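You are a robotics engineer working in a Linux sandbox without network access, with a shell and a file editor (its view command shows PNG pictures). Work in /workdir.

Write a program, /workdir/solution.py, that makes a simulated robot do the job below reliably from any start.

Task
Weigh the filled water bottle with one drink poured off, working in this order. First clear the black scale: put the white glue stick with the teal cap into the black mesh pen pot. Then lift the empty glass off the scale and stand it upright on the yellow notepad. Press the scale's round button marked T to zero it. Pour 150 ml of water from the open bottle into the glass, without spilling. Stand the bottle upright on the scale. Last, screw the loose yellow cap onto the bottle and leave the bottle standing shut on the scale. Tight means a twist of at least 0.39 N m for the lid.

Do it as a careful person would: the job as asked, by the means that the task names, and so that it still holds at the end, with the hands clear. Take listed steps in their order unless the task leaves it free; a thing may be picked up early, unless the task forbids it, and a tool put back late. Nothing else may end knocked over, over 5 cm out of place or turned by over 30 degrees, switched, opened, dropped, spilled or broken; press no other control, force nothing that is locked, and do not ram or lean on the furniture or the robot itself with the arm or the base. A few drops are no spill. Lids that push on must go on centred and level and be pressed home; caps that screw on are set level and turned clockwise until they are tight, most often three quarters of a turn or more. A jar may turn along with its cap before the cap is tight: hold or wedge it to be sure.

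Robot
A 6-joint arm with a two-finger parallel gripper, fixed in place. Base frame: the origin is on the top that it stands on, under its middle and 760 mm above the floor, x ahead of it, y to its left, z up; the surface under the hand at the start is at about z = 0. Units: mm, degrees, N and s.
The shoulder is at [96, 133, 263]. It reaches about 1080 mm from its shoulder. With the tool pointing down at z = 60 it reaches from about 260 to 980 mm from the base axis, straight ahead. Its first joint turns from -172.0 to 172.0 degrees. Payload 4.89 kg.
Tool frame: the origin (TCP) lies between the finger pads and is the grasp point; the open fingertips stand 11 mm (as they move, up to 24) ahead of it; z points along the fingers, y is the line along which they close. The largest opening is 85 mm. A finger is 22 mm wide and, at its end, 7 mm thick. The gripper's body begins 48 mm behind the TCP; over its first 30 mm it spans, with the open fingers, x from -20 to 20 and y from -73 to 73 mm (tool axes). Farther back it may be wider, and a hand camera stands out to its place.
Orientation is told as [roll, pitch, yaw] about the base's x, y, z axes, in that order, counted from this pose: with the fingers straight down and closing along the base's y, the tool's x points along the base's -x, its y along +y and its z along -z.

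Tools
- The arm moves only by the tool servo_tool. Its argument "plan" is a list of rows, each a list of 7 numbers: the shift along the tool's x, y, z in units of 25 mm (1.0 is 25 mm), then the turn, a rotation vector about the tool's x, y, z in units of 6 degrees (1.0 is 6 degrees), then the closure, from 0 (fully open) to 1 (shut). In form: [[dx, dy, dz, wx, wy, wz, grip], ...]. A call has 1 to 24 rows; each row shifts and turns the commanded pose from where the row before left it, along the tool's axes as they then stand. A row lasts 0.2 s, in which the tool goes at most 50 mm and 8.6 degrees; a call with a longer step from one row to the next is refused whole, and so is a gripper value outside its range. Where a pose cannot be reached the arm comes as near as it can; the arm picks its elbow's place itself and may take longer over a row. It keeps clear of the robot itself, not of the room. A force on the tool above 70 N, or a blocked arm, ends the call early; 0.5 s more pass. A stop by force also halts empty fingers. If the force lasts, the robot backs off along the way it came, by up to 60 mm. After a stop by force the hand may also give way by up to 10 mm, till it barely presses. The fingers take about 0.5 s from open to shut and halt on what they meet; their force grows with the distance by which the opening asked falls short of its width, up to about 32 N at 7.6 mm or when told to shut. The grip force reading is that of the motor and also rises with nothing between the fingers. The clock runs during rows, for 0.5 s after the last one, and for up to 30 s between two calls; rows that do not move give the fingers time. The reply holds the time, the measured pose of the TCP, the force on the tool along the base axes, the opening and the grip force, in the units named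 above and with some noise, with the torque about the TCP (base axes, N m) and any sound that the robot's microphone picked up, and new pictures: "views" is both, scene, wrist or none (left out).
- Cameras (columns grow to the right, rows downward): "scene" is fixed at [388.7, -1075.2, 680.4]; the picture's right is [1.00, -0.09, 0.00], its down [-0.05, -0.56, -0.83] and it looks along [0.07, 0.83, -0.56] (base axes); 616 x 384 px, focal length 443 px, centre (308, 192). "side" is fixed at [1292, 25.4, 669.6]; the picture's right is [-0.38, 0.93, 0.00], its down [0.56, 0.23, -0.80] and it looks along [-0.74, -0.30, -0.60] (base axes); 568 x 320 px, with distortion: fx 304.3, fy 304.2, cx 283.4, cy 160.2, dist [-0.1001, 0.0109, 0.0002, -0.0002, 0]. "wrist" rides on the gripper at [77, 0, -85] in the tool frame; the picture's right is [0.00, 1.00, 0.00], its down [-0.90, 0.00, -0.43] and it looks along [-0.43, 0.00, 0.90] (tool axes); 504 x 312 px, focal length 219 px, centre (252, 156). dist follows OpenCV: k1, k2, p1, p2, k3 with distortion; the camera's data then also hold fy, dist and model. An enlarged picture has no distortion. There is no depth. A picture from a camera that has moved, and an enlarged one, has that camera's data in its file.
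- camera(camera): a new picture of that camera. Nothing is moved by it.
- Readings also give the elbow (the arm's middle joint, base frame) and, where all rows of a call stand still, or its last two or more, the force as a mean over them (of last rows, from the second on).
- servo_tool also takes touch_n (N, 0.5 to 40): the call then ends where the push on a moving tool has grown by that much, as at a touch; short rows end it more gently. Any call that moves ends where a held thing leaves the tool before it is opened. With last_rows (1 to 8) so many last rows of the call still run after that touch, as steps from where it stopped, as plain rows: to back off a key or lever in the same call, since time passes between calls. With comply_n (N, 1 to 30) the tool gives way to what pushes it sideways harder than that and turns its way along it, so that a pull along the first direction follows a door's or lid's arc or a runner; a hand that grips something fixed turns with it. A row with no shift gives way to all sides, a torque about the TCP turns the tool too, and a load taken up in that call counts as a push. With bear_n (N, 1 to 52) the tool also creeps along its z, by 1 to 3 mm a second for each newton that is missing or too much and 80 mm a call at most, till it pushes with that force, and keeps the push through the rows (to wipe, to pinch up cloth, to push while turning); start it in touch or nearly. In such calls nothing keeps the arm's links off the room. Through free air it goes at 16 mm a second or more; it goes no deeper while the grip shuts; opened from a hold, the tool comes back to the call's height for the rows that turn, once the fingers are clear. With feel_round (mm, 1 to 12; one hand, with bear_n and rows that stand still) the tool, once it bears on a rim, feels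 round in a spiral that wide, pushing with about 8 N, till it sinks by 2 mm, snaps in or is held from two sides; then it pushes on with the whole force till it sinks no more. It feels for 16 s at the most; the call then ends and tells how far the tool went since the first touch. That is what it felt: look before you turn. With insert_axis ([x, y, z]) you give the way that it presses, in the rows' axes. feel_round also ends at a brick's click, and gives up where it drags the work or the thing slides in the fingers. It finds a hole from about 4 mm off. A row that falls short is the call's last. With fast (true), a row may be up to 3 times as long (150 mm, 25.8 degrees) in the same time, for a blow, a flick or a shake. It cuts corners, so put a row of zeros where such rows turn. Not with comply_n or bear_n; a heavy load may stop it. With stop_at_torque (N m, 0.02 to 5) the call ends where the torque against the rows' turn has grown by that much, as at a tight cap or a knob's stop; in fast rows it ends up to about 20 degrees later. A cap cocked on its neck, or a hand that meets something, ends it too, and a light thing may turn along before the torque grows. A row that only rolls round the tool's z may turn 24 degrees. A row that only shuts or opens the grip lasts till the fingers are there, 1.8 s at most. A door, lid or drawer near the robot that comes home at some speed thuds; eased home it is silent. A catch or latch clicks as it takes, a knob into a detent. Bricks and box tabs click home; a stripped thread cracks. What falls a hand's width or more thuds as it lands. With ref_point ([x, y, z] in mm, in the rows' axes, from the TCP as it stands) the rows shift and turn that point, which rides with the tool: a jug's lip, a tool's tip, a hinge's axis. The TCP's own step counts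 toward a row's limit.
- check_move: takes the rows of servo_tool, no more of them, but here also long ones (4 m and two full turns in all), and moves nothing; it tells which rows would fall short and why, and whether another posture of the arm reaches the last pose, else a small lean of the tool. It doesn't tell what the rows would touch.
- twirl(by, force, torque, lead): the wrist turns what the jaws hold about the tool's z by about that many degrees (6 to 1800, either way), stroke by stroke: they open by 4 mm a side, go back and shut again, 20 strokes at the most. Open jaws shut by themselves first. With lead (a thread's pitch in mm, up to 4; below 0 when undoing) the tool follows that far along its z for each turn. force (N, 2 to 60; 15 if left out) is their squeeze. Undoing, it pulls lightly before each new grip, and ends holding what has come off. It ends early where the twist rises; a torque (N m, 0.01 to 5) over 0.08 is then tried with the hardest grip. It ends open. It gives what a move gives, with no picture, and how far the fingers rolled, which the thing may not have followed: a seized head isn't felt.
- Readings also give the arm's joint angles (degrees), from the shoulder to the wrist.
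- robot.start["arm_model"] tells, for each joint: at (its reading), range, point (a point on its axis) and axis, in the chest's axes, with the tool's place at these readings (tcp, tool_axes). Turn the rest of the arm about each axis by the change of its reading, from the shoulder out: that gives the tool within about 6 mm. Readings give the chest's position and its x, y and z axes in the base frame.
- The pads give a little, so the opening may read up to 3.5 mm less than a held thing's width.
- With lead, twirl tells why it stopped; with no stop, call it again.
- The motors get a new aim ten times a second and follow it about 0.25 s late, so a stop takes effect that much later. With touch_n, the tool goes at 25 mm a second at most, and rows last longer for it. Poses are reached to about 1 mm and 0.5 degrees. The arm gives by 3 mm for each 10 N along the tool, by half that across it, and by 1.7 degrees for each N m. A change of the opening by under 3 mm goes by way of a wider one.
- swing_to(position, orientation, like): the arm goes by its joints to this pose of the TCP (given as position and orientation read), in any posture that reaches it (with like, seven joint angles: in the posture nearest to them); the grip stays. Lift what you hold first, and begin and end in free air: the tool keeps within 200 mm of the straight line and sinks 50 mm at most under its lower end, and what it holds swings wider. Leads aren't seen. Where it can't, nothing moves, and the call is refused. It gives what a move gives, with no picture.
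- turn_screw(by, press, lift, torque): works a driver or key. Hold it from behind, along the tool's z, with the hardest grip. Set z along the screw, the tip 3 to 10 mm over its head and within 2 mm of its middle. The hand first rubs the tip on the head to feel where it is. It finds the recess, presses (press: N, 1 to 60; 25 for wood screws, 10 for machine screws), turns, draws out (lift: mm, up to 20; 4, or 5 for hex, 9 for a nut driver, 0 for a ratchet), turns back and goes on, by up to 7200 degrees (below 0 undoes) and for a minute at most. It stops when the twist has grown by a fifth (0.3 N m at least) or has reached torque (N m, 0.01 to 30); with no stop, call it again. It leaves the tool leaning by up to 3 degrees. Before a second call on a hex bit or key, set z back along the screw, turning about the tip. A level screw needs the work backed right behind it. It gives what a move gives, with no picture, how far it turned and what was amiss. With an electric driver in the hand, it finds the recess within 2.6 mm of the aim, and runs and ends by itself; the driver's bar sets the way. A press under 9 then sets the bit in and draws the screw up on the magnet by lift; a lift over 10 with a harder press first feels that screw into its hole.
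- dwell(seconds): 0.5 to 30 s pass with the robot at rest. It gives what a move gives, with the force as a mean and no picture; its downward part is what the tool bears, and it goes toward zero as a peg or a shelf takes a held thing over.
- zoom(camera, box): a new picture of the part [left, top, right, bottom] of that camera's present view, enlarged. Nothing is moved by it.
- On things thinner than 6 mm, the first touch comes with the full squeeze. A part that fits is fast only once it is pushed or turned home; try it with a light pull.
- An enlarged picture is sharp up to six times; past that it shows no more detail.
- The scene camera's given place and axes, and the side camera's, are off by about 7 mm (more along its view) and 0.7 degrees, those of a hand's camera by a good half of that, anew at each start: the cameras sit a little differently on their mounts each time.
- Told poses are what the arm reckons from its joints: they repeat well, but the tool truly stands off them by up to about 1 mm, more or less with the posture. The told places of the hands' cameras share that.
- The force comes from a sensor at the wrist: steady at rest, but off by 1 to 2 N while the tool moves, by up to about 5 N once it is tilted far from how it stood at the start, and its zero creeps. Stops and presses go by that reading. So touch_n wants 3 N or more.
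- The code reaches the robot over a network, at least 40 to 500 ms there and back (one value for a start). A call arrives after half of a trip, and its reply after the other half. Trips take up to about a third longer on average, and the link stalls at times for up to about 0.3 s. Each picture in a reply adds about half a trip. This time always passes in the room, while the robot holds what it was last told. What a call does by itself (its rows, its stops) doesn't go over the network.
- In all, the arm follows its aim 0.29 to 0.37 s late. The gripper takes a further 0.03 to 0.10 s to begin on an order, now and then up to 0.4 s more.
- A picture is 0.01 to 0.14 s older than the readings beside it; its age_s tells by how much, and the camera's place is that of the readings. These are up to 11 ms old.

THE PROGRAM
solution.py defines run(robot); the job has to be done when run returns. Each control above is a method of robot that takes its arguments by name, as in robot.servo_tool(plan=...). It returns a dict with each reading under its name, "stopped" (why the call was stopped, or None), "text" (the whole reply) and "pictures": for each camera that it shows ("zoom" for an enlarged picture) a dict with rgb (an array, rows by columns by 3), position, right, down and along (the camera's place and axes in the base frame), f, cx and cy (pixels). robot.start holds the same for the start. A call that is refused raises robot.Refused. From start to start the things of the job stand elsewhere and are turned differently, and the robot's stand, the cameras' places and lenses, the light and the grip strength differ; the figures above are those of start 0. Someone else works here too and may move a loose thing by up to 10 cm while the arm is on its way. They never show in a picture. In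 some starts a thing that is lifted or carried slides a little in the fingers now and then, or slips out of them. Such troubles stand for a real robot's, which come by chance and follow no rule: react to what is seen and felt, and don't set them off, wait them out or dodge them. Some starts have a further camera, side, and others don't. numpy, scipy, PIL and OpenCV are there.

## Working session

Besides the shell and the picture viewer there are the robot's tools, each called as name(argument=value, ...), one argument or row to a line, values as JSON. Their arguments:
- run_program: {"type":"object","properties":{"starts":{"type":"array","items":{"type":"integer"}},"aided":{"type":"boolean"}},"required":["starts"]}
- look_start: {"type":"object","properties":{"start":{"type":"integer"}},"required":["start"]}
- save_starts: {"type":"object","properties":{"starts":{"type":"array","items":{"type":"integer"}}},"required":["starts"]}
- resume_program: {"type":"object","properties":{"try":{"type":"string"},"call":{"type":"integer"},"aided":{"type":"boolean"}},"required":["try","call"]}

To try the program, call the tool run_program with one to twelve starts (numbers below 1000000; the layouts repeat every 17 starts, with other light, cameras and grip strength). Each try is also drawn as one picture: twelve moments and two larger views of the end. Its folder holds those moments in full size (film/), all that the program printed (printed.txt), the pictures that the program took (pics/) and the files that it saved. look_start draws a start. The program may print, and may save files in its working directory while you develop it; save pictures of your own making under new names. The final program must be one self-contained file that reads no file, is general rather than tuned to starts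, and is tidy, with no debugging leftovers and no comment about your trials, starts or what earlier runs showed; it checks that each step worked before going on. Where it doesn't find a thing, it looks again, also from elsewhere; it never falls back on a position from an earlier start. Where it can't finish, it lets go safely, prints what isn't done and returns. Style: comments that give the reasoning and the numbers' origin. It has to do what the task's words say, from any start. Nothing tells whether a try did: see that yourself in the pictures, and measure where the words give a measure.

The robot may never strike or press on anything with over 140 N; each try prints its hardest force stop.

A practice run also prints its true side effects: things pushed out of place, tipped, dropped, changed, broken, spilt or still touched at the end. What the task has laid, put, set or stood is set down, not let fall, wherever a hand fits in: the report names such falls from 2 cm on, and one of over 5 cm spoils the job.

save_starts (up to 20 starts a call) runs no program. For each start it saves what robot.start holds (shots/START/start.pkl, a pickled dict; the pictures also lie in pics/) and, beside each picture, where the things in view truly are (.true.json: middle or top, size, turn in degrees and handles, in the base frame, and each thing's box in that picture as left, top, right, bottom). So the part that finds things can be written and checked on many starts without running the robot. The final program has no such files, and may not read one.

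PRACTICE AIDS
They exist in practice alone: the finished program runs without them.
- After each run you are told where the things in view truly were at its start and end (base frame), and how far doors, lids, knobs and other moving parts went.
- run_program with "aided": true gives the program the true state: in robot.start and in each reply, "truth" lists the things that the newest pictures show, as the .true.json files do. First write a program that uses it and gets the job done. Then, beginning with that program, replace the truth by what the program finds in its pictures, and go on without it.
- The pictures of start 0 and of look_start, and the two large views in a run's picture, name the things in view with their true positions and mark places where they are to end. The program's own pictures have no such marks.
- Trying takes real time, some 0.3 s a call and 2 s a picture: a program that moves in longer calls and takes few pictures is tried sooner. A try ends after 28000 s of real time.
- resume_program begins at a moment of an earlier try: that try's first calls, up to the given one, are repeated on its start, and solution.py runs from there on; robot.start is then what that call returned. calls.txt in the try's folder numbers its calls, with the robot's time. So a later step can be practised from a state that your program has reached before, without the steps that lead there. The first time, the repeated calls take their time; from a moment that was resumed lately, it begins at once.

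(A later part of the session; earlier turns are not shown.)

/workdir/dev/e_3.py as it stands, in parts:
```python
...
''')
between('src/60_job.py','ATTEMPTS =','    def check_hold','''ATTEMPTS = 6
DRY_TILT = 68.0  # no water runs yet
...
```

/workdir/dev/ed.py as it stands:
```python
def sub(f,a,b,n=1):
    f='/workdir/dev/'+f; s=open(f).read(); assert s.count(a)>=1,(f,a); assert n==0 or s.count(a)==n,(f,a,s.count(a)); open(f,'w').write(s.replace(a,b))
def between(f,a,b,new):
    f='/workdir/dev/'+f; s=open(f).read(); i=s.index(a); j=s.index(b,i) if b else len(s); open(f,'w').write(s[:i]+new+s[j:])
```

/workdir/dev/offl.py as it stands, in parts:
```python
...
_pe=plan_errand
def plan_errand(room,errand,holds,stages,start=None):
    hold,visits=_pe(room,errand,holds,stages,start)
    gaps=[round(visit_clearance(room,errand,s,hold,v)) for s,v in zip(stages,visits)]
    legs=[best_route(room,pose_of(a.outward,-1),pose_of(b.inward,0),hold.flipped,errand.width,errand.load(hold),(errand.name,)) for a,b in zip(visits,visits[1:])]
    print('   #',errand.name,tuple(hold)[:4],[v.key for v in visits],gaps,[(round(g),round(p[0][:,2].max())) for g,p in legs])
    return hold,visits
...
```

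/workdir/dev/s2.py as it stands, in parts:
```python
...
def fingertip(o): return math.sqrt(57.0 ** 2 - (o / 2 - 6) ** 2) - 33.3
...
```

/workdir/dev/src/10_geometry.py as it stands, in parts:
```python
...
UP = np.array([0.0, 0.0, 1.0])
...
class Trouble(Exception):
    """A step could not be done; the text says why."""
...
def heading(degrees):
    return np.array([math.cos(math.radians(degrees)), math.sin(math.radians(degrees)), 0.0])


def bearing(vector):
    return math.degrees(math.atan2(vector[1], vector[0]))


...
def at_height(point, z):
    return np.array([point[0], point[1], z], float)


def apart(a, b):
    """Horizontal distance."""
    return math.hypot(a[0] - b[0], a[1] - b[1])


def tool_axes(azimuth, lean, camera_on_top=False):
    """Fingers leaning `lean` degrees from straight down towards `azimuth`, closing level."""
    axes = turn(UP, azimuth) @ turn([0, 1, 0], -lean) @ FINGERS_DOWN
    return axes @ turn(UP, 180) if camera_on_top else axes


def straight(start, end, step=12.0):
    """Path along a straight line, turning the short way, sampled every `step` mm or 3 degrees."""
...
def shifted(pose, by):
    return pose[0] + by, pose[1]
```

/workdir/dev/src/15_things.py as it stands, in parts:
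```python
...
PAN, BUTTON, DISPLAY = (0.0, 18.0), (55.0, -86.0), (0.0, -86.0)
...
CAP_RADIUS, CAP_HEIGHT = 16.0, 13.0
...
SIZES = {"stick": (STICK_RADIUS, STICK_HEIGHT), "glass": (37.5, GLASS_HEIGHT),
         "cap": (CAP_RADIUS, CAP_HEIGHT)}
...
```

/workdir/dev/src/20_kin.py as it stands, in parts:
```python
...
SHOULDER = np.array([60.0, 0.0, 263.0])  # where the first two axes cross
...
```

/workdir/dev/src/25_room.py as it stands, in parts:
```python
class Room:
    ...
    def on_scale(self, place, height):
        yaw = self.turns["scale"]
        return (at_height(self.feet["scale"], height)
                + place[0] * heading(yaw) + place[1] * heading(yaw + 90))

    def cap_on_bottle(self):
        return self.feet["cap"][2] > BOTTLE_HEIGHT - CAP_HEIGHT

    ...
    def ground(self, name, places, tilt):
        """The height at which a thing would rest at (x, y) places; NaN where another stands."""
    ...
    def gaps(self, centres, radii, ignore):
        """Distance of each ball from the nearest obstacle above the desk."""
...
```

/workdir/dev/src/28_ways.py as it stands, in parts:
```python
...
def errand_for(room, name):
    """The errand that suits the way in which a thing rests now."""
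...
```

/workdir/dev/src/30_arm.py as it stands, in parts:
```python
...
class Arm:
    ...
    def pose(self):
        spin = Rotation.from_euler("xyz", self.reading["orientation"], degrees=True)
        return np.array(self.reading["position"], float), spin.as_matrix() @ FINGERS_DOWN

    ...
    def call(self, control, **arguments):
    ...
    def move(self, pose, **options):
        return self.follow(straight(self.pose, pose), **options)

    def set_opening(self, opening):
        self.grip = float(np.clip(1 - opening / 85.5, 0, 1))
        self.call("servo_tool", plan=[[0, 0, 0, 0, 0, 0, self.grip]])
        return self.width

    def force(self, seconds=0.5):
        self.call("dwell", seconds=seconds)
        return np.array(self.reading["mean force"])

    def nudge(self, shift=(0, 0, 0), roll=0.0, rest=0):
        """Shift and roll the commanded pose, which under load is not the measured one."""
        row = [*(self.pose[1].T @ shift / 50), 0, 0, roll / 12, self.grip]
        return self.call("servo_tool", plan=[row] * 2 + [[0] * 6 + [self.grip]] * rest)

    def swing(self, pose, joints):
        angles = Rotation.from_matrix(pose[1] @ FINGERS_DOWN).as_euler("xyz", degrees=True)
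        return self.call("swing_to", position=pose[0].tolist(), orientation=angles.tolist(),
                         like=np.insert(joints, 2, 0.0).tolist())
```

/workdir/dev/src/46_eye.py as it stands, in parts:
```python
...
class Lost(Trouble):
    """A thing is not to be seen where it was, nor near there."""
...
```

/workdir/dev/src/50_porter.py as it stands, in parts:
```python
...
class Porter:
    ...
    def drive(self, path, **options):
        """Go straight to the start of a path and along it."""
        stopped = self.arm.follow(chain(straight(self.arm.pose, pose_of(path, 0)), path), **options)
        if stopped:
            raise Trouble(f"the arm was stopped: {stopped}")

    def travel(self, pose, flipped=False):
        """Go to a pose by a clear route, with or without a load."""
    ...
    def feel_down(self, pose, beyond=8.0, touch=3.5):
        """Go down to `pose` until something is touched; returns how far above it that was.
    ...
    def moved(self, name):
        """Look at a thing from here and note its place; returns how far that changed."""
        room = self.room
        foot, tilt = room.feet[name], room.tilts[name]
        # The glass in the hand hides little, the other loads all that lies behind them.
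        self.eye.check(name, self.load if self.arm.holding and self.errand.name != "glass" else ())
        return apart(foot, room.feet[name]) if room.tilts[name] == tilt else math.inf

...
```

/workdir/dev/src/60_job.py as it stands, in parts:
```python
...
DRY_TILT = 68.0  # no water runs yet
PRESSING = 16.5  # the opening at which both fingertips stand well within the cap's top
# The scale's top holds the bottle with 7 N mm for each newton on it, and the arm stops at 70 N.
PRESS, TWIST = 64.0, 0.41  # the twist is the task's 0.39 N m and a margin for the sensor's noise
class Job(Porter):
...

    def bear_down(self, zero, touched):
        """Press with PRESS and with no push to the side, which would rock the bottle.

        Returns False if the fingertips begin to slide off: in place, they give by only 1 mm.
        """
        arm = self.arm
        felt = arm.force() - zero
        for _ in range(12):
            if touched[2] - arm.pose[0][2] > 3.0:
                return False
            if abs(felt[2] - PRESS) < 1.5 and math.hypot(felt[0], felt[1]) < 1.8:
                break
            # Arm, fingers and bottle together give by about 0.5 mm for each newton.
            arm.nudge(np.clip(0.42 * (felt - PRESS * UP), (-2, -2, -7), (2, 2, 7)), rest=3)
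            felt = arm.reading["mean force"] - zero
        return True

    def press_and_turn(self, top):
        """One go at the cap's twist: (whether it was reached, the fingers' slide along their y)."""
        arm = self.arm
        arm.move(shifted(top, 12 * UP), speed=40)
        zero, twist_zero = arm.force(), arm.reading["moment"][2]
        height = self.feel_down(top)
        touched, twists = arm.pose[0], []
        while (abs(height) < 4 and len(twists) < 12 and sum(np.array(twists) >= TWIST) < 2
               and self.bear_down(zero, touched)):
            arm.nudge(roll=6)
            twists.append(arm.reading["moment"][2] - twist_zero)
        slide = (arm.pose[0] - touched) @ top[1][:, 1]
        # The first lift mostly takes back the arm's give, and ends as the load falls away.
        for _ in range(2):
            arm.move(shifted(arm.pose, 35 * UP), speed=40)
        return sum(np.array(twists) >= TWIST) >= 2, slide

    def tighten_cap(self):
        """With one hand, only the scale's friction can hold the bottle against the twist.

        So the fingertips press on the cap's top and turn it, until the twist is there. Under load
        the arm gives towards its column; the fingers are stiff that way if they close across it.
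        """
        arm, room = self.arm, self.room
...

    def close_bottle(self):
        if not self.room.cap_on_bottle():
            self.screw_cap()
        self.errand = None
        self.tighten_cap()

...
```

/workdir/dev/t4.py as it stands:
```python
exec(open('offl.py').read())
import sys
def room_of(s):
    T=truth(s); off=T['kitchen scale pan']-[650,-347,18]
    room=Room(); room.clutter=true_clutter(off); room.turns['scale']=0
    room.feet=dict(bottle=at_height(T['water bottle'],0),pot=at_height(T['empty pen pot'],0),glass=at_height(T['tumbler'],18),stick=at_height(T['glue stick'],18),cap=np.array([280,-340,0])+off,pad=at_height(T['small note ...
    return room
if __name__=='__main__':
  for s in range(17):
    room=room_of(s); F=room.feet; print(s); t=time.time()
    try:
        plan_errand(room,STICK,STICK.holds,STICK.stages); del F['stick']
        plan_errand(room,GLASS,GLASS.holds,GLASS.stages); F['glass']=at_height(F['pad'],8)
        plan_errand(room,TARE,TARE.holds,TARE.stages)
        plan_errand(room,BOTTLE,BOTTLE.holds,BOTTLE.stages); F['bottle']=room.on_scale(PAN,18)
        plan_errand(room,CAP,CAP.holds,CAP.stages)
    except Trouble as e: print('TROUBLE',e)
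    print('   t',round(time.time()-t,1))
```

```bash
cd /workdir/dev; python3 - <<'E'
import re,numpy as np
L=open('../runs/021_start25/log.txt').read().split('\n')
R=[]
for l in L:
    m=re.match(r'(\d+) [\d.]+ (\w+) (.*?) p (\S+) o (\S+) F (\S+) M (\S+) w (\S+) (\S+)',l)
    if m: R.append((int(m[1]),m[2],m[3].strip(),*[np.array(eval(m[i]+',')) for i in (4,5,6,7)],float(m[8]),float(m[9])))
T=[i for i,r in enumerate(R) if r[2]=='touch_n=3.5 14']
for n in (2,4,6,7,5):
    t=T[n]; ax=np.radians(R[t][4][2]); A=np.array([[-np.cos(ax),-np.sin(ax),0],[-np.sin(ax),np.cos(ax),0],[0,0,-1]]).T
    print('go',n)
    for r in R[t:t+11]:
        print('  ',r[2][:4].ljust(4),'d',np.round((r[3]-R[t][3])@A,1),'o',r[4][:2],'F',np.round(r[5]@A,1),'M',np.round(r[6]@A,2),'w',r[7],r[8])
E
```

```text
go 2
   touc d [0. 0. 0.] o [0. 0.] F [ 0.2  0.3 -0.5] M [ 0.03 -0.02  0.  ] w 13.7 0.0
   seco d [ 0.  -0.1  0. ] o [0. 0.] F [ 0.2  0.3 -0.4] M [ 0.01 -0.05  0.01] w 13.7 0.0
   5    d [ 0.  -0.7  0.4] o [-0.2  0.1] F [ -0.2   1.9 -13.5] M [ 0.01 -0.03  0.  ] w 13.7 0.3
   5    d [ 0.5 -1.   0.5] o [-0.4  0. ] F [ -1.3   3.  -27.1] M [-0.1  -0.06  0.01] w 13.9 0.9
   5    d [ 0.4 -0.6  0.8] o [-0.3 -0.2] F [ -0.7   2.  -38.6] M [-0.08  0.04  0.01] w 14.4 2.1
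   5    d [ 0.6 -0.6  1. ] o [-0.6 -0.1] F [ -0.3   3.4 -52. ] M [-0.12  0.01  0.  ] w 14.8 3.4
   5    d [ 0.5 -0.1  1.2] o [-0.8  0. ] F [ -0.5   2.5 -61.5] M [-0.02 -0.07  0.01] w 15.6 6.2
   5    d [0.8 0.3 1.1] o [-0.6 -0.2] F [ -0.6   1.1 -63.8] M [ 0.04 -0.03  0.02] w 15.6 6.0
   2    d [0.5 0.3 1.1] o [-0.7 -0.4] F [ -0.5  -0.1 -62.9] M [ 0.15  0.06 -0.39] w 15.6 6.0
   seco d [0.4 0.5 1.1] o [-0.8 -0.3] F [ -0.4  -0.1 -63.3] M [ 0.19  0.04 -0.19] w 15.6 6.7
   5    d [0.5 0.8 1.2] o [-1.3 -0.2] F [ -0.8   0.4 -63.6] M [ 0.09  0.02 -0.11] w 16.1 8.3
go 4
   touc d [0. 0. 0.] o [-0.1  0. ] F [ 0.3  0.4 -0.8] M [ 0.04 -0.03  0.  ] w 16.1 0.1
   seco d [ 0.   0.  -0.1] o [-0.1  0. ] F [ 0.5  0.2 -0.5] M [ 0.02 -0.05  0.01] w 16.1 0.1
   5    d [-0.9 -0.   0.2] o [ 0.2 -0.1] F [  1.7   0.1 -13.8] M [0.03 0.04 0.01] w 16.1 0.1
   5    d [-0.4 -0.1  0.5] o [ 0.2 -0.3] F [  1.6   0.4 -25. ] M [-0.01  0.08  0.01] w 16.3 1.3
   5    d [-0.8  0.1  0.6] o [ 0.1 -0.3] F [  2.7   0.1 -38.8] M [-0.03  0.12  0.01] w 17.2 3.2
   5    d [-1.  -0.1  1. ] o [ 0.1 -0.1] F [  2.6  -0.1 -52.6] M [-0.07  0.06  0.01] w 17.6 5.5
   5    d [-0.9 -0.7  1.2] o [0.5 0. ] F [  1.4   0.1 -62.3] M [-0.09 -0.04  0.01] w 18.4 7.4
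   5    d [-0.9 -0.7  1.2] o [0.5 0. ] F [  1.4   0.2 -62.4] M [-0.08 -0.01  0.01] w 18.4 7.4
   5    d [-0.4 -0.8  1.1] o [0.9 0. ] F [  0.1  -0.3 -63.9] M [ 0.07 -0.05  0.02] w 18.0 8.5
   2    d [-0.5 -0.6  0.9] o [0.9 0.2] F [  0.1  -0.5 -63.9] M [ 0.05 -0.08 -0.42] w 18.0 9.3
   seco d [-0.5 -0.6  0.9] o [0.9 0.2] F [  0.1  -0.4 -64.1] M [ 0.04 -0.07 -0.22] w 18.0 9.3
go 6
   touc d [0. 0. 0.] o [ 0.2 -0.2] F [ 0.5  0.3 -0.6] M [ 0.01 -0.1   0.01] w 15.6 0.1
   seco d [0. 0. 0.] o [ 0.2 -0.2] F [ 0.6  0.3 -0.2] M [-0.   -0.1   0.01] w 15.6 0.1
   5    d [ 0.1 -0.3  0.4] o [ 0.1 -0.5] F [  0.6   0.6 -12.6] M [ 0.01 -0.01  0.01] w 15.6 0.3
   5    d [-0.4 -0.1  0.4] o [ 0.1 -0.7] F [  2.1   0.2 -24.7] M [-0.01  0.05  0.  ] w 16.1 0.8
   5    d [-0.7 -0.3  0.6] o [ 0.3 -0.4] F [  2.2   0.1 -38.7] M [0.04 0.03 0.01] w 16.3 2.6
   5    d [-0.5 -0.4  0.8] o [ 0.3 -0.6] F [  2.1   0.1 -51.9] M [-0.06  0.15  0.02] w 16.8 4.8
   5    d [-0.4 -0.6  1. ] o [ 0.7 -0.3] F [  1.   -0.3 -62. ] M [-0.08  0.07  0.02] w 17.6 7.5
   5    d [-0.3 -1.   1.1] o [ 1.  -0.2] F [  0.6  -0.2 -63.7] M [-0.05  0.01  0.02] w 18.0 8.5
   2    d [-0.7 -0.6  1. ] o [1. 0.] F [  1.4   0.7 -64.1] M [-0.06 -0.   -0.43] w 18.0 8.1
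   seco d [-0.7 -0.6  1. ] o [1. 0.] F [  1.3   0.7 -64.2] M [-0.08  0.01 -0.21] w 18.0 8.6
   5    d [-0.9 -0.9  1.1] o [1.2 0.3] F [  1.1   0.4 -64. ] M [-0.03 -0.15 -0.01] w 18.4 10.1
go 7
   touc d [0. 0. 0.] o [ 0.  -0.6] F [-0.4  0.3 -0.5] M [0.03 0.05 0.02] w 15.6 0.1
   seco d [ 0.   0.  -0.1] o [ 0.  -0.6] F [-0.4  0.3 -0.3] M [0.02 0.07 0.02] w 15.6 0.0
   5    d [-0.4 -0.1  0.4] o [-0.3 -0.5] F [  0.    1.3 -12.9] M [0.03 0.11 0.02] w 15.6 0.1
   5    d [0.1 0.  0.6] o [-0.6  0. ] F [ -0.8   1.9 -26.3] M [-0.07  0.03  0.02] w 16.1 1.3
   5    d [0.3 0.1 0.8] o [-0.5 -0.3] F [ -1.    2.1 -38. ] M [-0.04  0.14  0.01] w 16.3 2.9
   5    d [0. 0. 1.] o [-0.8 -0.1] F [ -0.5   3.4 -51.6] M [-0.05  0.15  0.02] w 17.2 5.2
   5    d [0.3 0.4 1.3] o [-1.1  0. ] F [ -0.9   2.  -61. ] M [0.03 0.01 0.03] w 18.0 8.4
   5    d [-0.   0.7  1.4] o [-1.3  0. ] F [ -0.3   1.2 -62.9] M [0.07 0.03 0.02] w 18.0 8.6
   2    d [-0.3  1.2  1.4] o [-1.4 -0.3] F [ -0.5   0.5 -62.8] M [ 0.06  0.16 -0.4 ] w 18.4 9.8
   seco d [-0.3  1.2  1.4] o [-1.4 -0.3] F [ -0.4   0.4 -62.8] M [ 0.06  0.15 -0.21] w 18.4 9.0
   2    d [-0.3  1.1  1.4] o [-1.4 -0.3] F [ -1.1  -0.7 -62.3] M [ 0.18  0.15 -0.49] w 18.4 10.1
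go 5
   touc d [0. 0. 0.] o [ 0.2 -0.4] F [ 0.4  0.  -0.7] M [ 0.02 -0.05  0.01] w 15.6 0.0
   seco d [ 0.1 -0.1  0. ] o [ 0.2 -0.4] F [ 0.2  0.2 -0.6] M [ 0.06 -0.04  0.01] w 15.6 0.1
   5    d [-0.9 -0.7  0.5] o [ 0.1 -0.6] F [  1.9   0.5 -13.7] M [0.   0.04 0.02] w 15.6 0.1
   5    d [-0.7 -0.8  0.8] o [ 0.1 -0.4] F [  1.9   0.6 -25.6] M [-0.01  0.05  0.  ] w 16.1 1.0
   5    d [-0.8 -0.3  1. ] o [ 0.  -0.6] F [  2.7   0.  -38.8] M [-0.03  0.15  0.  ] w 16.3 2.8
   5    d [-0.8 -0.3  1.2] o [ 0.2 -0.6] F [  2.7   0.  -52.3] M [-0.03  0.16  0.02] w 16.8 4.9
   5    d [-0.6 -0.9  1.3] o [ 0.6 -0.4] F [  1.2   0.1 -61.9] M [-0.09 -0.    0.  ] w 17.6 6.5
   5    d [-0.5 -1.4  1.3] o [ 0.9 -0.2] F [  0.9  -0.1 -64.1] M [-0.08 -0.01 -0.01] w 18.0 8.0
   2    d [-0.5 -1.4  1.3] o [ 0.9 -0.2] F [  0.8   0.5 -64. ] M [-0.12  0.01 -0.51] w 17.6 7.6
   seco d [-0.5 -1.4  1.3] o [ 0.9 -0.2] F [  0.7   0.4 -64. ] M [-0.17 -0.01 -0.23] w 17.6 7.4
   5    d [-0.3 -1.6  1.4] o [ 1.5 -0.3] F [  0.7  -0.6 -64.1] M [-0.01  0.08 -0.1 ] w 18.4 9.7
```

```bash
cd /workdir/dev; cat > tr.py <<'E'
import re,numpy as np,sys
L=open(sys.argv[1]+'/log.txt').read().split('\n')
R=[]
for l in L:
    m=re.match(r'(\d+) [\d.]+ (\w+) (.*?) p (\S+) o (\S+) F (\S+) M (\S+) w (\S+) (\S+)',l)
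    if m: R.append((int(m[1]),m[2],m[3].strip(),*[np.array(eval(m[i]+',')) for i in (4,5,6,7)],float(m[8]),float(m[9])))
T=[i for i,r in enumerate(R[:-1]) if 'touch_n=3.5' in r[2] and R[i+1][1]=='dw']
for n in map(int,sys.argv[2:]):
    t=T[n]; ax=np.radians(R[t][4][2]); A=np.array([[-np.cos(ax),-np.sin(ax),0],[-np.sin(ax),np.cos(ax),0],[0,0,-1]]).T
    print('go',n)
    for r in R[t+1:t+12]:
        print('  ',r[2][:4].ljust(4),'d',np.round((r[3]-R[t][3])@A,1),'o',r[4][:2],'F',np.round(r[5]@A,1),'M',np.round(r[6]@A,2),'w',r[7],r[8])
        if (r[3]-R[t][3])[2]>3: break
E
python3 tr.py ../runs/021_start25 2 4; python3 tr.py ../runs/020_start25 4
```

```text
go 2
   seco d [0. 0. 0.] o [0.2 0. ] F [ 0.3  0.2 -0.3] M [ 0.01 -0.01 -0.01] w 14.8 0.0
   5    d [-0.3  0.4  0.4] o [-0.3  0.1] F [  0.9  -0.3 -13.1] M [-0.02  0.01  0.01] w 14.8 0.1
   5    d [-0.7  0.3  0.8] o [-0.6  0. ] F [  2.1   0.7 -26.9] M [-0.11 -0.01  0.03] w 15.1 1.5
   5    d [-1.   1.4  2.3] o [-0.3  0. ] F [  1.7   3.2 -37.9] M [-0.09  0.1   0.03] w 17.6 6.5
   5    d [-0.9  3.2  2.6] o [0.1 0.2] F [  1.2   4.4 -50. ] M [-0.14  0.    0.04] w 17.2 10.1
   5    d [-1.4  4.5  3. ] o [-0.2  0.2] F [  3.6   2.1 -60.1] M [-0.08  0.05  0.03] w 18.0 13.2
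   5    d [-0.8  4.7  3.1] o [-0.2  0.4] F [  0.7   1.4 -62.2] M [-0.08 -0.13  0.04] w 18.4 15.0
   8    d [ 1.9  5.4 -0.1] o [-0.1  2.1] F [-0.1  0.1 -0.1] M [ 0.02 -0.    0.02] w 13.7 0.3
   8    d [  1.7   5.6 -35.2] o [-0.1  2.1] F [ 0.3 -0.1  1. ] M [-0.03 -0.04  0.03] w 13.7 0.1
go 4
   seco d [0.1 0.  0. ] o [0.1 0.1] F [ 0.  -0.1 -0.1] M [-0.02 -0.03  0.  ] w 16.8 0.1
   5    d [-0.1  0.3  0.5] o [ 0.  -0.2] F [  1.   -0.6 -13.5] M [0.04 0.   0.01] w 16.8 0.5
   5    d [-0.4 -0.1  0.9] o [ 0.1 -0.4] F [  1.8   0.9 -25.4] M [-0.02  0.06  0.02] w 17.2 1.7
   5    d [-1.   1.2  2.1] o [ 0.1 -0.1] F [  1.6   2.2 -38.8] M [-0.16  0.03  0.05] w 18.8 6.1
   5    d [-1.   2.5  2.5] o [-0.5 -0.4] F [  1.6   4.7 -50.6] M [-0.16  0.13  0.03] w 18.8 9.3
   5    d [-1.1  3.1  2.8] o [-0.2 -0.3] F [  2.6   2.2 -60.2] M [-0.07  0.14  0.03] w 19.6 12.7
   5    d [-0.9  3.4  2.9] o [ 0.1 -0.1] F [  1.2   0.6 -64. ] M [-0.04  0.03  0.01] w 19.9 13.7
   2    d [-1.1  3.4  3.2] o [0.2 0. ] F [  1.8   0.3 -63.5] M [-0.07  0.04 -0.37] w 20.4 14.8
   seco d [-1.2  3.3  3.2] o [0.2 0. ] F [  1.7   0.7 -63.8] M [-0.05  0.02 -0.18] w 20.4 14.9
   8    d [2.6 3.7 0.1] o [0.1 1.4] F [-0.1 -0.4 -0.3] M [ 0.   -0.01  0.01] w 16.1 0.7
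   8    d [  2.4   4.  -34.6] o [0.2 1.5] F [0.3 0.3 0.8] M [ 0.04 -0.03  0.04] w 16.1 0.1
go 4
   seco d [0. 0. 0.] o [ 0.2 -0.3] F [-0.4 -0.1 -0.5] M [0. 0. 0.] w 16.8 0.1
   5    d [-1.  -0.2  0.5] o [ 0.2 -0.5] F [  1.4   0.4 -13.6] M [0.03 0.07 0.02] w 16.8 0.0
   5    d [-1.3  0.   0.7] o [ 0.1 -0.6] F [  2.6  -0.1 -26. ] M [0.03 0.1  0.01] w 17.2 1.3
   5    d [-1.5  0.8  1.8] o [ 0.4 -0.5] F [  1.8   2.2 -38.8] M [-0.15  0.14  0.02] w 18.4 6.1
   5    d [-1.1  1.5  2.3] o [ 0.4 -0.7] F [  2.7   2.1 -51.5] M [-0.1   0.23  0.01] w 18.8 10.1
   5    d [-1.1  1.9  2.5] o [ 0.2 -0.9] F [  2.8   1.  -60.9] M [-0.04  0.27  0.01] w 19.6 12.8
   5    d [-0.8  1.8  2.7] o [ 0.1 -1.1] F [  1.6   0.8 -62.4] M [-0.06  0.28  0.02] w 19.6 13.1
   2    d [-0.2  2.   3. ] o [-0.2 -1.3] F [  1.    0.3 -61.2] M [-0.01  0.28 -0.32] w 19.9 12.9
   seco d [-0.2  2.   3. ] o [-0.2 -1.3] F [  0.9   0.4 -61.3] M [-0.05  0.27 -0.14] w 19.9 13.8
   5    d [-0.4  2.   3.1] o [ 0.  -1.4] F [  1.7  -0.1 -64. ] M [-0.07  0.3  -0.01] w 20.4 14.7
   8    d [2.6 2.6 0.2] o [ 0.1 -0.2] F [ 0.2  0.6 -1.3] M [0.03 0.01 0.02] w 15.6 0.1
```

```bash
cd /workdir/dev; cat > e_4.py <<'E'
from ed import *
between('src/30_arm.py','    def nudge','    def swing','''    def nudge(self, shift, spin, rest=0):
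        """Shift and turn the commanded pose, which under load is not the measured one."""
        axes = self.pose[1]
        row = [*(axes.T @ shift / 50), *(axes.T @ spin / 12), self.grip]
        return self.call("servo_tool", plan=[row] * 2 + [[0] * 6 + [self.grip]] * rest)

''')
sub('src/60_job.py','PRESSING = 16.5','PRESSING = 15.5')
between('src/60_job.py','    def bear_down','    def close_bottle','''    def bear_down(self, zero, touched):
        """Press with PRESS, neither leaning nor pushing to the side, which would rock the bottle.

        Returns False if the fingertips begin to slide off: in place, they give by only 1 mm.
        """
        arm = self.arm
        felt = arm.force() - zero
        for _ in range(12):
            if touched[2] - arm.pose[0][2] > 3:
                return False
            lean = np.degrees(np.cross(arm.pose[1][:, 2], -UP))
            if (abs(felt[2] - PRESS) < 1.5 and math.hypot(felt[0], felt[1]) < 1.8
                    and np.linalg.norm(lean) < 0.5):
                break
            # Arm, fingers and bottle together give by about 0.5 mm for each newton.
            arm.nudge(np.clip(0.42 * (felt - PRESS * UP), (-2, -2, -7), (2, 2, 7)), lean, rest=3)
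            felt = arm.reading["mean force"] - zero
        return True

    def press_and_turn(self, top):
        """One go at turning the cap by its top; returns whether the twist was read twice."""
        arm = self.arm
        arm.move(shifted(top, 12 * UP), speed=40)
        zero, twist_zero = arm.force(), arm.reading["moment"][2]
        on_top, touched, enough = abs(self.feel_down(top)) < 4, arm.pose[0], 0
        for _ in range(10):
            if not on_top or enough == 2 or not self.bear_down(zero, touched):
                break
            arm.nudge(0 * UP, -6 * UP)
            enough += arm.reading["moment"][2] - twist_zero >= TWIST
        # The first lift mostly takes back the arm's give, and ends as the load falls away.
        for _ in range(2):
            arm.move(shifted(arm.pose, 35 * UP), speed=40)
        return enough == 2

    def tighten_cap(self):
        """With one hand, only the scale's friction can hold the bottle against the twist.

        So the fingertips press on the cap's top and turn it. Each go begins with a look, since the
        bottle wanders, and the last look shows that it still stands with the cap on.
        """
        arm, room, tight = self.arm, self.room, False

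        def top(azimuth):
            return (room.feet["cap"] + (CAP_HEIGHT + fingertip(PRESSING)) * UP,
                    tool_axes(bearing(room.feet["cap"] - SHOULDER) + azimuth, 0))

        for azimuth in (90, 0) * 4:
            self.travel(shifted(top(azimuth), 30 * UP))
            arm.set_opening(PRESSING)
            self.moved("cap")
            if not room.cap_on_bottle():
                raise Lost("the cap is not on the bottle")
            room.feet["bottle"] = at_height(room.feet["cap"], room.feet["bottle"][2])
            if tight:
                self.drive(straight(arm.pose, shifted(arm.pose, 100 * UP)), speed=100)
                return
            tight = self.press_and_turn(top(azimuth))
        raise Trouble("the cap did not reach its twist")

''')
E
python3 e_4.py; cat > x3.py <<'E'
# injected drop: lets go of the named thing at a chosen height/pose, then goes on with the real program
E
sed -i 's/plan_errand(room,\([A-Z]*\),\([A-Z]*\).holds,[A-Z]*.stages)/plan_errand(room,\1,\2.holds)/' t4.py; python3 - <<'E'
import re
s=open('/workdir/dev/offl.py').read()
s=s.replace("def plan_errand(room,errand,holds,stages,start=None):\n    hold,visits=_pe(room,errand,holds,stages,start)","def plan_errand(room,errand,holds,first=0,start=None):\n    stages=errand.stages[first:]; hold,visits=_pe(room,errand,holds,first,start)")
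open('/workdir/dev/offl.py','w').write(s)
E
python3 t4.py > t4.out; grep -c TROUBLE t4.out; head -14 t4.out | cut -c1-150
cat > t8.py <<'E'
exec(open('t4.py').read().split("if __name__")[0])
import io,contextlib
rng=np.random.default_rng(int(sys.argv[2]) if len(sys.argv)>2 else 0)
name=sys.argv[1]; ok=0;n=0
for s in range(17):
  for k in range(3):
    room=room_of(s); F=room.feet; room.tilts={k:0 for k in F}; room.spare=F['cap'].copy()
    if name!='stick': del F['stick']
    if name=='cap': F['glass']=at_height(F['pad'],8); F['bottle']=room.on_scale(PAN,18)
    a,b=F[name],F[dict(stick='pot',glass='pad',cap='bottle')[name]]
    while True:
        p=a+(b-a)*rng.uniform()+rng.normal(0,50,3); p[2]=0; az=rng.uniform(-180,180)
        r,l=SIZES[name]; P=np.array([p+heading(az)*t*(l/2-min(r,l/2)*.5) for t in (-1,0,1)])
        g=room.ground(name,P[:,:2],90)
        if p[1]>-480 and np.ptp(g)==0 and room.gaps(P+(g[0]+r)*UP,r,(name,)).min()>0: break
    F[name]=at_height(p,g[0]); room.turns[name]=az; room.tilts[name]=90 if name!='cap' else (0,90,180)[k]
    e=errand_for(room,name); t=time.time(); n+=1
    try:
        with contextlib.redirect_stdout(io.StringIO()) as o: plan_errand(room,e,e.holds)
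        ok+=1
        if '-v' in sys.argv: print(s,np.round(F[name]),round(az),o.getvalue().strip())
    except Trouble as ex: print(s,np.round(F[name]),round(az),room.tilts[name],'TROUBLE',ex,'near',{k:round(apart(v,p)) for k,v in F.items() if k!=name and apart(v,p)<150})
print(name,ok,'of',n)
E
(python3 t8.py stick & python3 t8.py cap; wait)
```

```text
0
0
   # stick (15, 10, 11.5, 2.5) [-40, -40] [93, 114] [(33, 260)]
   # glass (0, 14.0, 0, 0.0) [-40, -20] [141, 80] [(35, 161)]
   # scale (0, 0, 0, 0) [-40] [89] []
   # bottle (70, 95.0, 0, 0) [-110, (-30, 90), -40] [54, 60, 87] [(35, 183), (35, 183)]
   # cap (0, 0, 0, 0) [-80, 110] [58, 142] [(35, 320)]
   t 1.1
1
   # stick (30, 10, 11.5, 5.0) [80, -30] [36, 117] [(34, 260)]
   # glass (15, 14.0, 0, 2.5) [-40, 10] [80, 39] [(35, 161)]
   # scale (0, 0, 0, 0) [-40] [89] []
   # bottle (70, 95.0, 0, 0) [-80, (-10, 90), -40] [37, 68, 87] [(35, 183), (35, 183)]
   # cap (0, 0, 0, 0) [-80, 110] [58, 142] [(35, 320)]
   t 0.9Traceback (most recent call last):
  File "/workdir/dev/t8.py", line 14, in <module>
    g=room.ground(name,P[:,:2],90)
  File "<string>", line 256, in ground
  File "<string>", line 245, in within
KeyError: 'pad'
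Traceback (most recent call last):
  File "/workdir/dev/t8.py", line 14, in <module>
    g=room.ground(name,P[:,:2],90)
  File "<string>", line 256, in ground
  File "<string>", line 245, in within
KeyError: 'pad'
```

```bash
cd /workdir/dev; sed -i "s/room.turns\['scale'\]=0/room.turns['scale']=0; room.turns['pad']=0/" t4.py; python3 t8.py stick > a.out & python3 t8.py cap > b.out; wait; cat a.out b.out; python3 t8.py glass
```

```text
0 [ 798. -348.    0.] 113 90 TROUBLE there is no clear way to the pot near {'pot': 149, 'glass': 136, 'pad': 146, 'scale': 149}
0 [ 954. -378.    0.] 157 90 TROUBLE there is no clear way to the pot near {'pot': 72}
1 [ 824. -431.    0.] 9 90 TROUBLE there is no clear way to the pot near {'pot': 125}
1 [ 663. -424.   18.] -51 90 TROUBLE there is no clear way to the pot near {'glass': 107, 'scale': 60}
1 [ 867. -354.    0.] -39 90 TROUBLE there is no clear way to the pot near {'pot': 110}
2 [ 974. -213.    0.] 120 90 TROUBLE there is no clear way to the pot near {'pot': 109}
2 [ 807. -307.    8.] -59 90 TROUBLE there is no clear way to the pot near {'pot': 129, 'pad': 28}
3 [ 950. -283.    0.] -142 90 TROUBLE there is no clear way to the pot near {'pot': 114}
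3 [ 888. -294.    0.] 0 90 TROUBLE there is no clear way to the pot near {'pot': 143}
3 [ 866. -387.    0.] -14 90 TROUBLE there is no clear way to the pot near {'pot': 131}
4 [ 904. -338.    0.] 82 90 TROUBLE there is no clear way to the pot near {}
4 [ 801. -336.    0.] -84 90 TROUBLE there is no clear way to the pot near {}
4 [ 937. -427.    0.] 84 90 TROUBLE there is no clear way to the pot near {'pot': 141}
5 [ 909. -349.    0.] 93 90 TROUBLE there is no clear way to the pot near {}
5 [ 879. -367.    0.] -156 90 TROUBLE there is no clear way to the pot near {}
5 [ 829. -305.    0.] -87 90 TROUBLE there is no clear way to the pot near {}
6 [ 801. -363.    0.] 19 90 TROUBLE there is no clear way to the pot near {'pot': 63}
6 [ 872. -367.    0.] 112 90 TROUBLE there is no clear way to the pot near {'pot': 70}
7 [ 786. -479.    0.] 26 90 TROUBLE there is no clear way to the pot near {}
8 [ 735. -257.    0.] -27 90 TROUBLE there is no clear way to the pot near {'glass': 127, 'scale': 137}
9 [ 792. -330.    0.] -79 90 TROUBLE there is no clear way to the pot near {}
9 [ 785. -398.    0.] 144 90 TROUBLE there is no clear way to the pot near {}
9 [ 738. -320.    0.] 4 90 TROUBLE there is no clear way to the pot near {'scale': 138}
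10 [ 581. -239.   18.] 20 90 TROUBLE there is no clear way to the pot near {'glass': 123, 'scale': 79}
11 [ 756. -360.    0.] 90 90 TROUBLE there is no clear way to the pot near {'pot': 92, 'glass': 142, 'pad': 141, 'scale': 106}
11 [ 783. -305.    0.] -121 90 TROUBLE there is no clear way to the pot near {'pot': 131, 'pad': 103, 'scale': 146}
12 [ 793. -416.    0.] 149 90 TROUBLE there is no clear way to the pot near {'pot': 110}
12 [ 834. -479.    0.] -27 90 TROUBLE there is no clear way to the pot near {'pot': 78}
13 [1007. -346.    0.] 47 90 TROUBLE there is no clear way to the pot near {'pot': 57}
13 [ 873. -302.    0.] -140 90 TROUBLE there is no clear way to the pot near {'pot': 84}
13 [ 827. -280.    0.] 31 90 TROUBLE there is no clear way to the pot near {'pot': 135}
14 [ 901. -370.    0.] -98 90 TROUBLE there is no clear way to the pot near {'pot': 126}
14 [ 892. -362.    0.] -87 90 TROUBLE there is no clear way to the pot near {'pot': 134}
15 [ 534. -446.    0.] -52 90 TROUBLE there is no clear way to the pot near {'scale': 142}
16 [ 787. -288.    0.] -19 90 TROUBLE there is no clear way to the pot near {'pot': 66}
16 [ 744. -400.    0.] -45 90 TROUBLE there is no clear way to the pot near {'pot': 55, 'scale': 148}
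stick 15 of 51
0 [ 683. -299.   18.] 157 90 TROUBLE there is no clear way to the spare place near {'bottle': 58, 'scale': 74}
3 [ 357. -306.    0.] -161 90 TROUBLE there is no clear way to the spare place near {}
4 [ 547. -244.    0.] 0 90 TROUBLE there is no clear way to the spare place near {'bottle': 116, 'scale': 125}
5 [ 658. -311.   18.] 173 90 TROUBLE there is no clear way to the spare place near {'bottle': 59, 'scale': 58}
5 [ 338. -268.    0.] -84 180 TROUBLE there is no clear way to the spare place near {}
8 [ 561. -327.    0.] 148 90 TROUBLE there is no clear way to the spare place near {'bottle': 91, 'scale': 97}
9 [ 579. -371.   18.] -43 90 TROUBLE there is no clear way to the spare place near {'bottle': 77, 'scale': 60}
9 [ 269. -267.    0.] -69 180 TROUBLE there is no clear way to the spare place near {}
10 [ 644. -244.   18.] 112 90 TROUBLE there is no clear way to the spare place near {'bottle': 69, 'pot': 113, 'scale': 84}
10 [ 508. -302.    0.] 130 180 TROUBLE there is no clear way to the spare place near {'bottle': 92, 'scale': 93}
12 [ 608. -318.   18.] -154 180 TROUBLE there is no clear way to the spare place near {'bottle': 51, 'scale': 63}
13 [ 504. -277.    0.] 3 90 TROUBLE there is no clear way to the spare place near {}
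14 [ 351. -229.    0.] 149 90 TROUBLE there is no clear way to the spare place near {}
14 [ 342. -280.    0.] 178 180 TROUBLE there is no clear way to the spare place near {}
cap 37 of 51
0 [ 845. -379.    0.] 83 90 TROUBLE there is no clear way to the pad near {'pot': 93}
0 [ 687. -398.   18.] -28 90 TROUBLE there is no clear way to the pad near {'scale': 50}
1 [ 783. -203.    0.] 9 90 TROUBLE there is no clear way to the pad near {'pad': 115}
2 [ 600. -352.   18.] -51 90 TROUBLE there is no clear way to the pad near {'scale': 13}
2 [ 770. -254.    8.] -39 90 TROUBLE there is no clear way to the pad near {'pad': 38}
2 [ 842. -194.    0.] 120 90 TROUBLE there is no clear way to the pad near {'pad': 100}
3 [ 761. -182.    0.] -59 90 TROUBLE there is no clear way to the pad near {'pad': 123}
4 [877. -73.   8.] -142 90 TROUBLE there is no clear way to the pad near {'pad': 12}
4 [ 831. -245.    0.] -14 90 TROUBLE there is no clear way to the pad near {}
5 [ 776. -227.    0.] 84 90 TROUBLE there is no clear way to the pad near {}
7 [ 705. -296.   18.] -31 90 TROUBLE there is no clear way to the pad near {'scale': 88}
7 [ 829. -217.    0.] 148 90 TROUBLE there is no clear way to the pad near {'pad': 94}
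7 [ 637. -386.   18.] -176 90 TROUBLE there is no clear way to the pad near {'scale': 25}
8 [ 891. -342.    0.] 130 90 TROUBLE there is no clear way to the pad near {'pot': 82, 'pad': 85}
10 [ 711. -106.    0.] 3 90 TROUBLE there is no clear way to the pad near {'pad': 116}
11 [ 767. -315.    0.] -149 90 TROUBLE there is no clear way to the pad near {'pot': 126, 'pad': 120, 'scale': 127}
11 [ 848. -289.    8.] 107 90 TROUBLE there is no clear way to the pad near {'pot': 147, 'pad': 41}
12 [755. -70.   0.] -27 90 TROUBLE there is no clear way to the pad near {'pad': 137}
13 [ 762. -290.    0.] 156 90 TROUBLE there is no clear way to the pad near {'scale': 135}
13 [ 745. -160.    0.] -166 90 TROUBLE there is no clear way to the pad near {'pad': 133}
15 [ 696. -281.   18.] 4 90 TROUBLE there is no clear way to the pad near {'pot': 144, 'scale': 96}
15 [ 667. -379.   18.] 20 90 TROUBLE there is no clear way to the pad near {'pot': 143, 'scale': 22}
15 [ 753. -165.    0.] 27 90 TROUBLE there is no clear way to the pad near {'pad': 126}
glass 28 of 51
```

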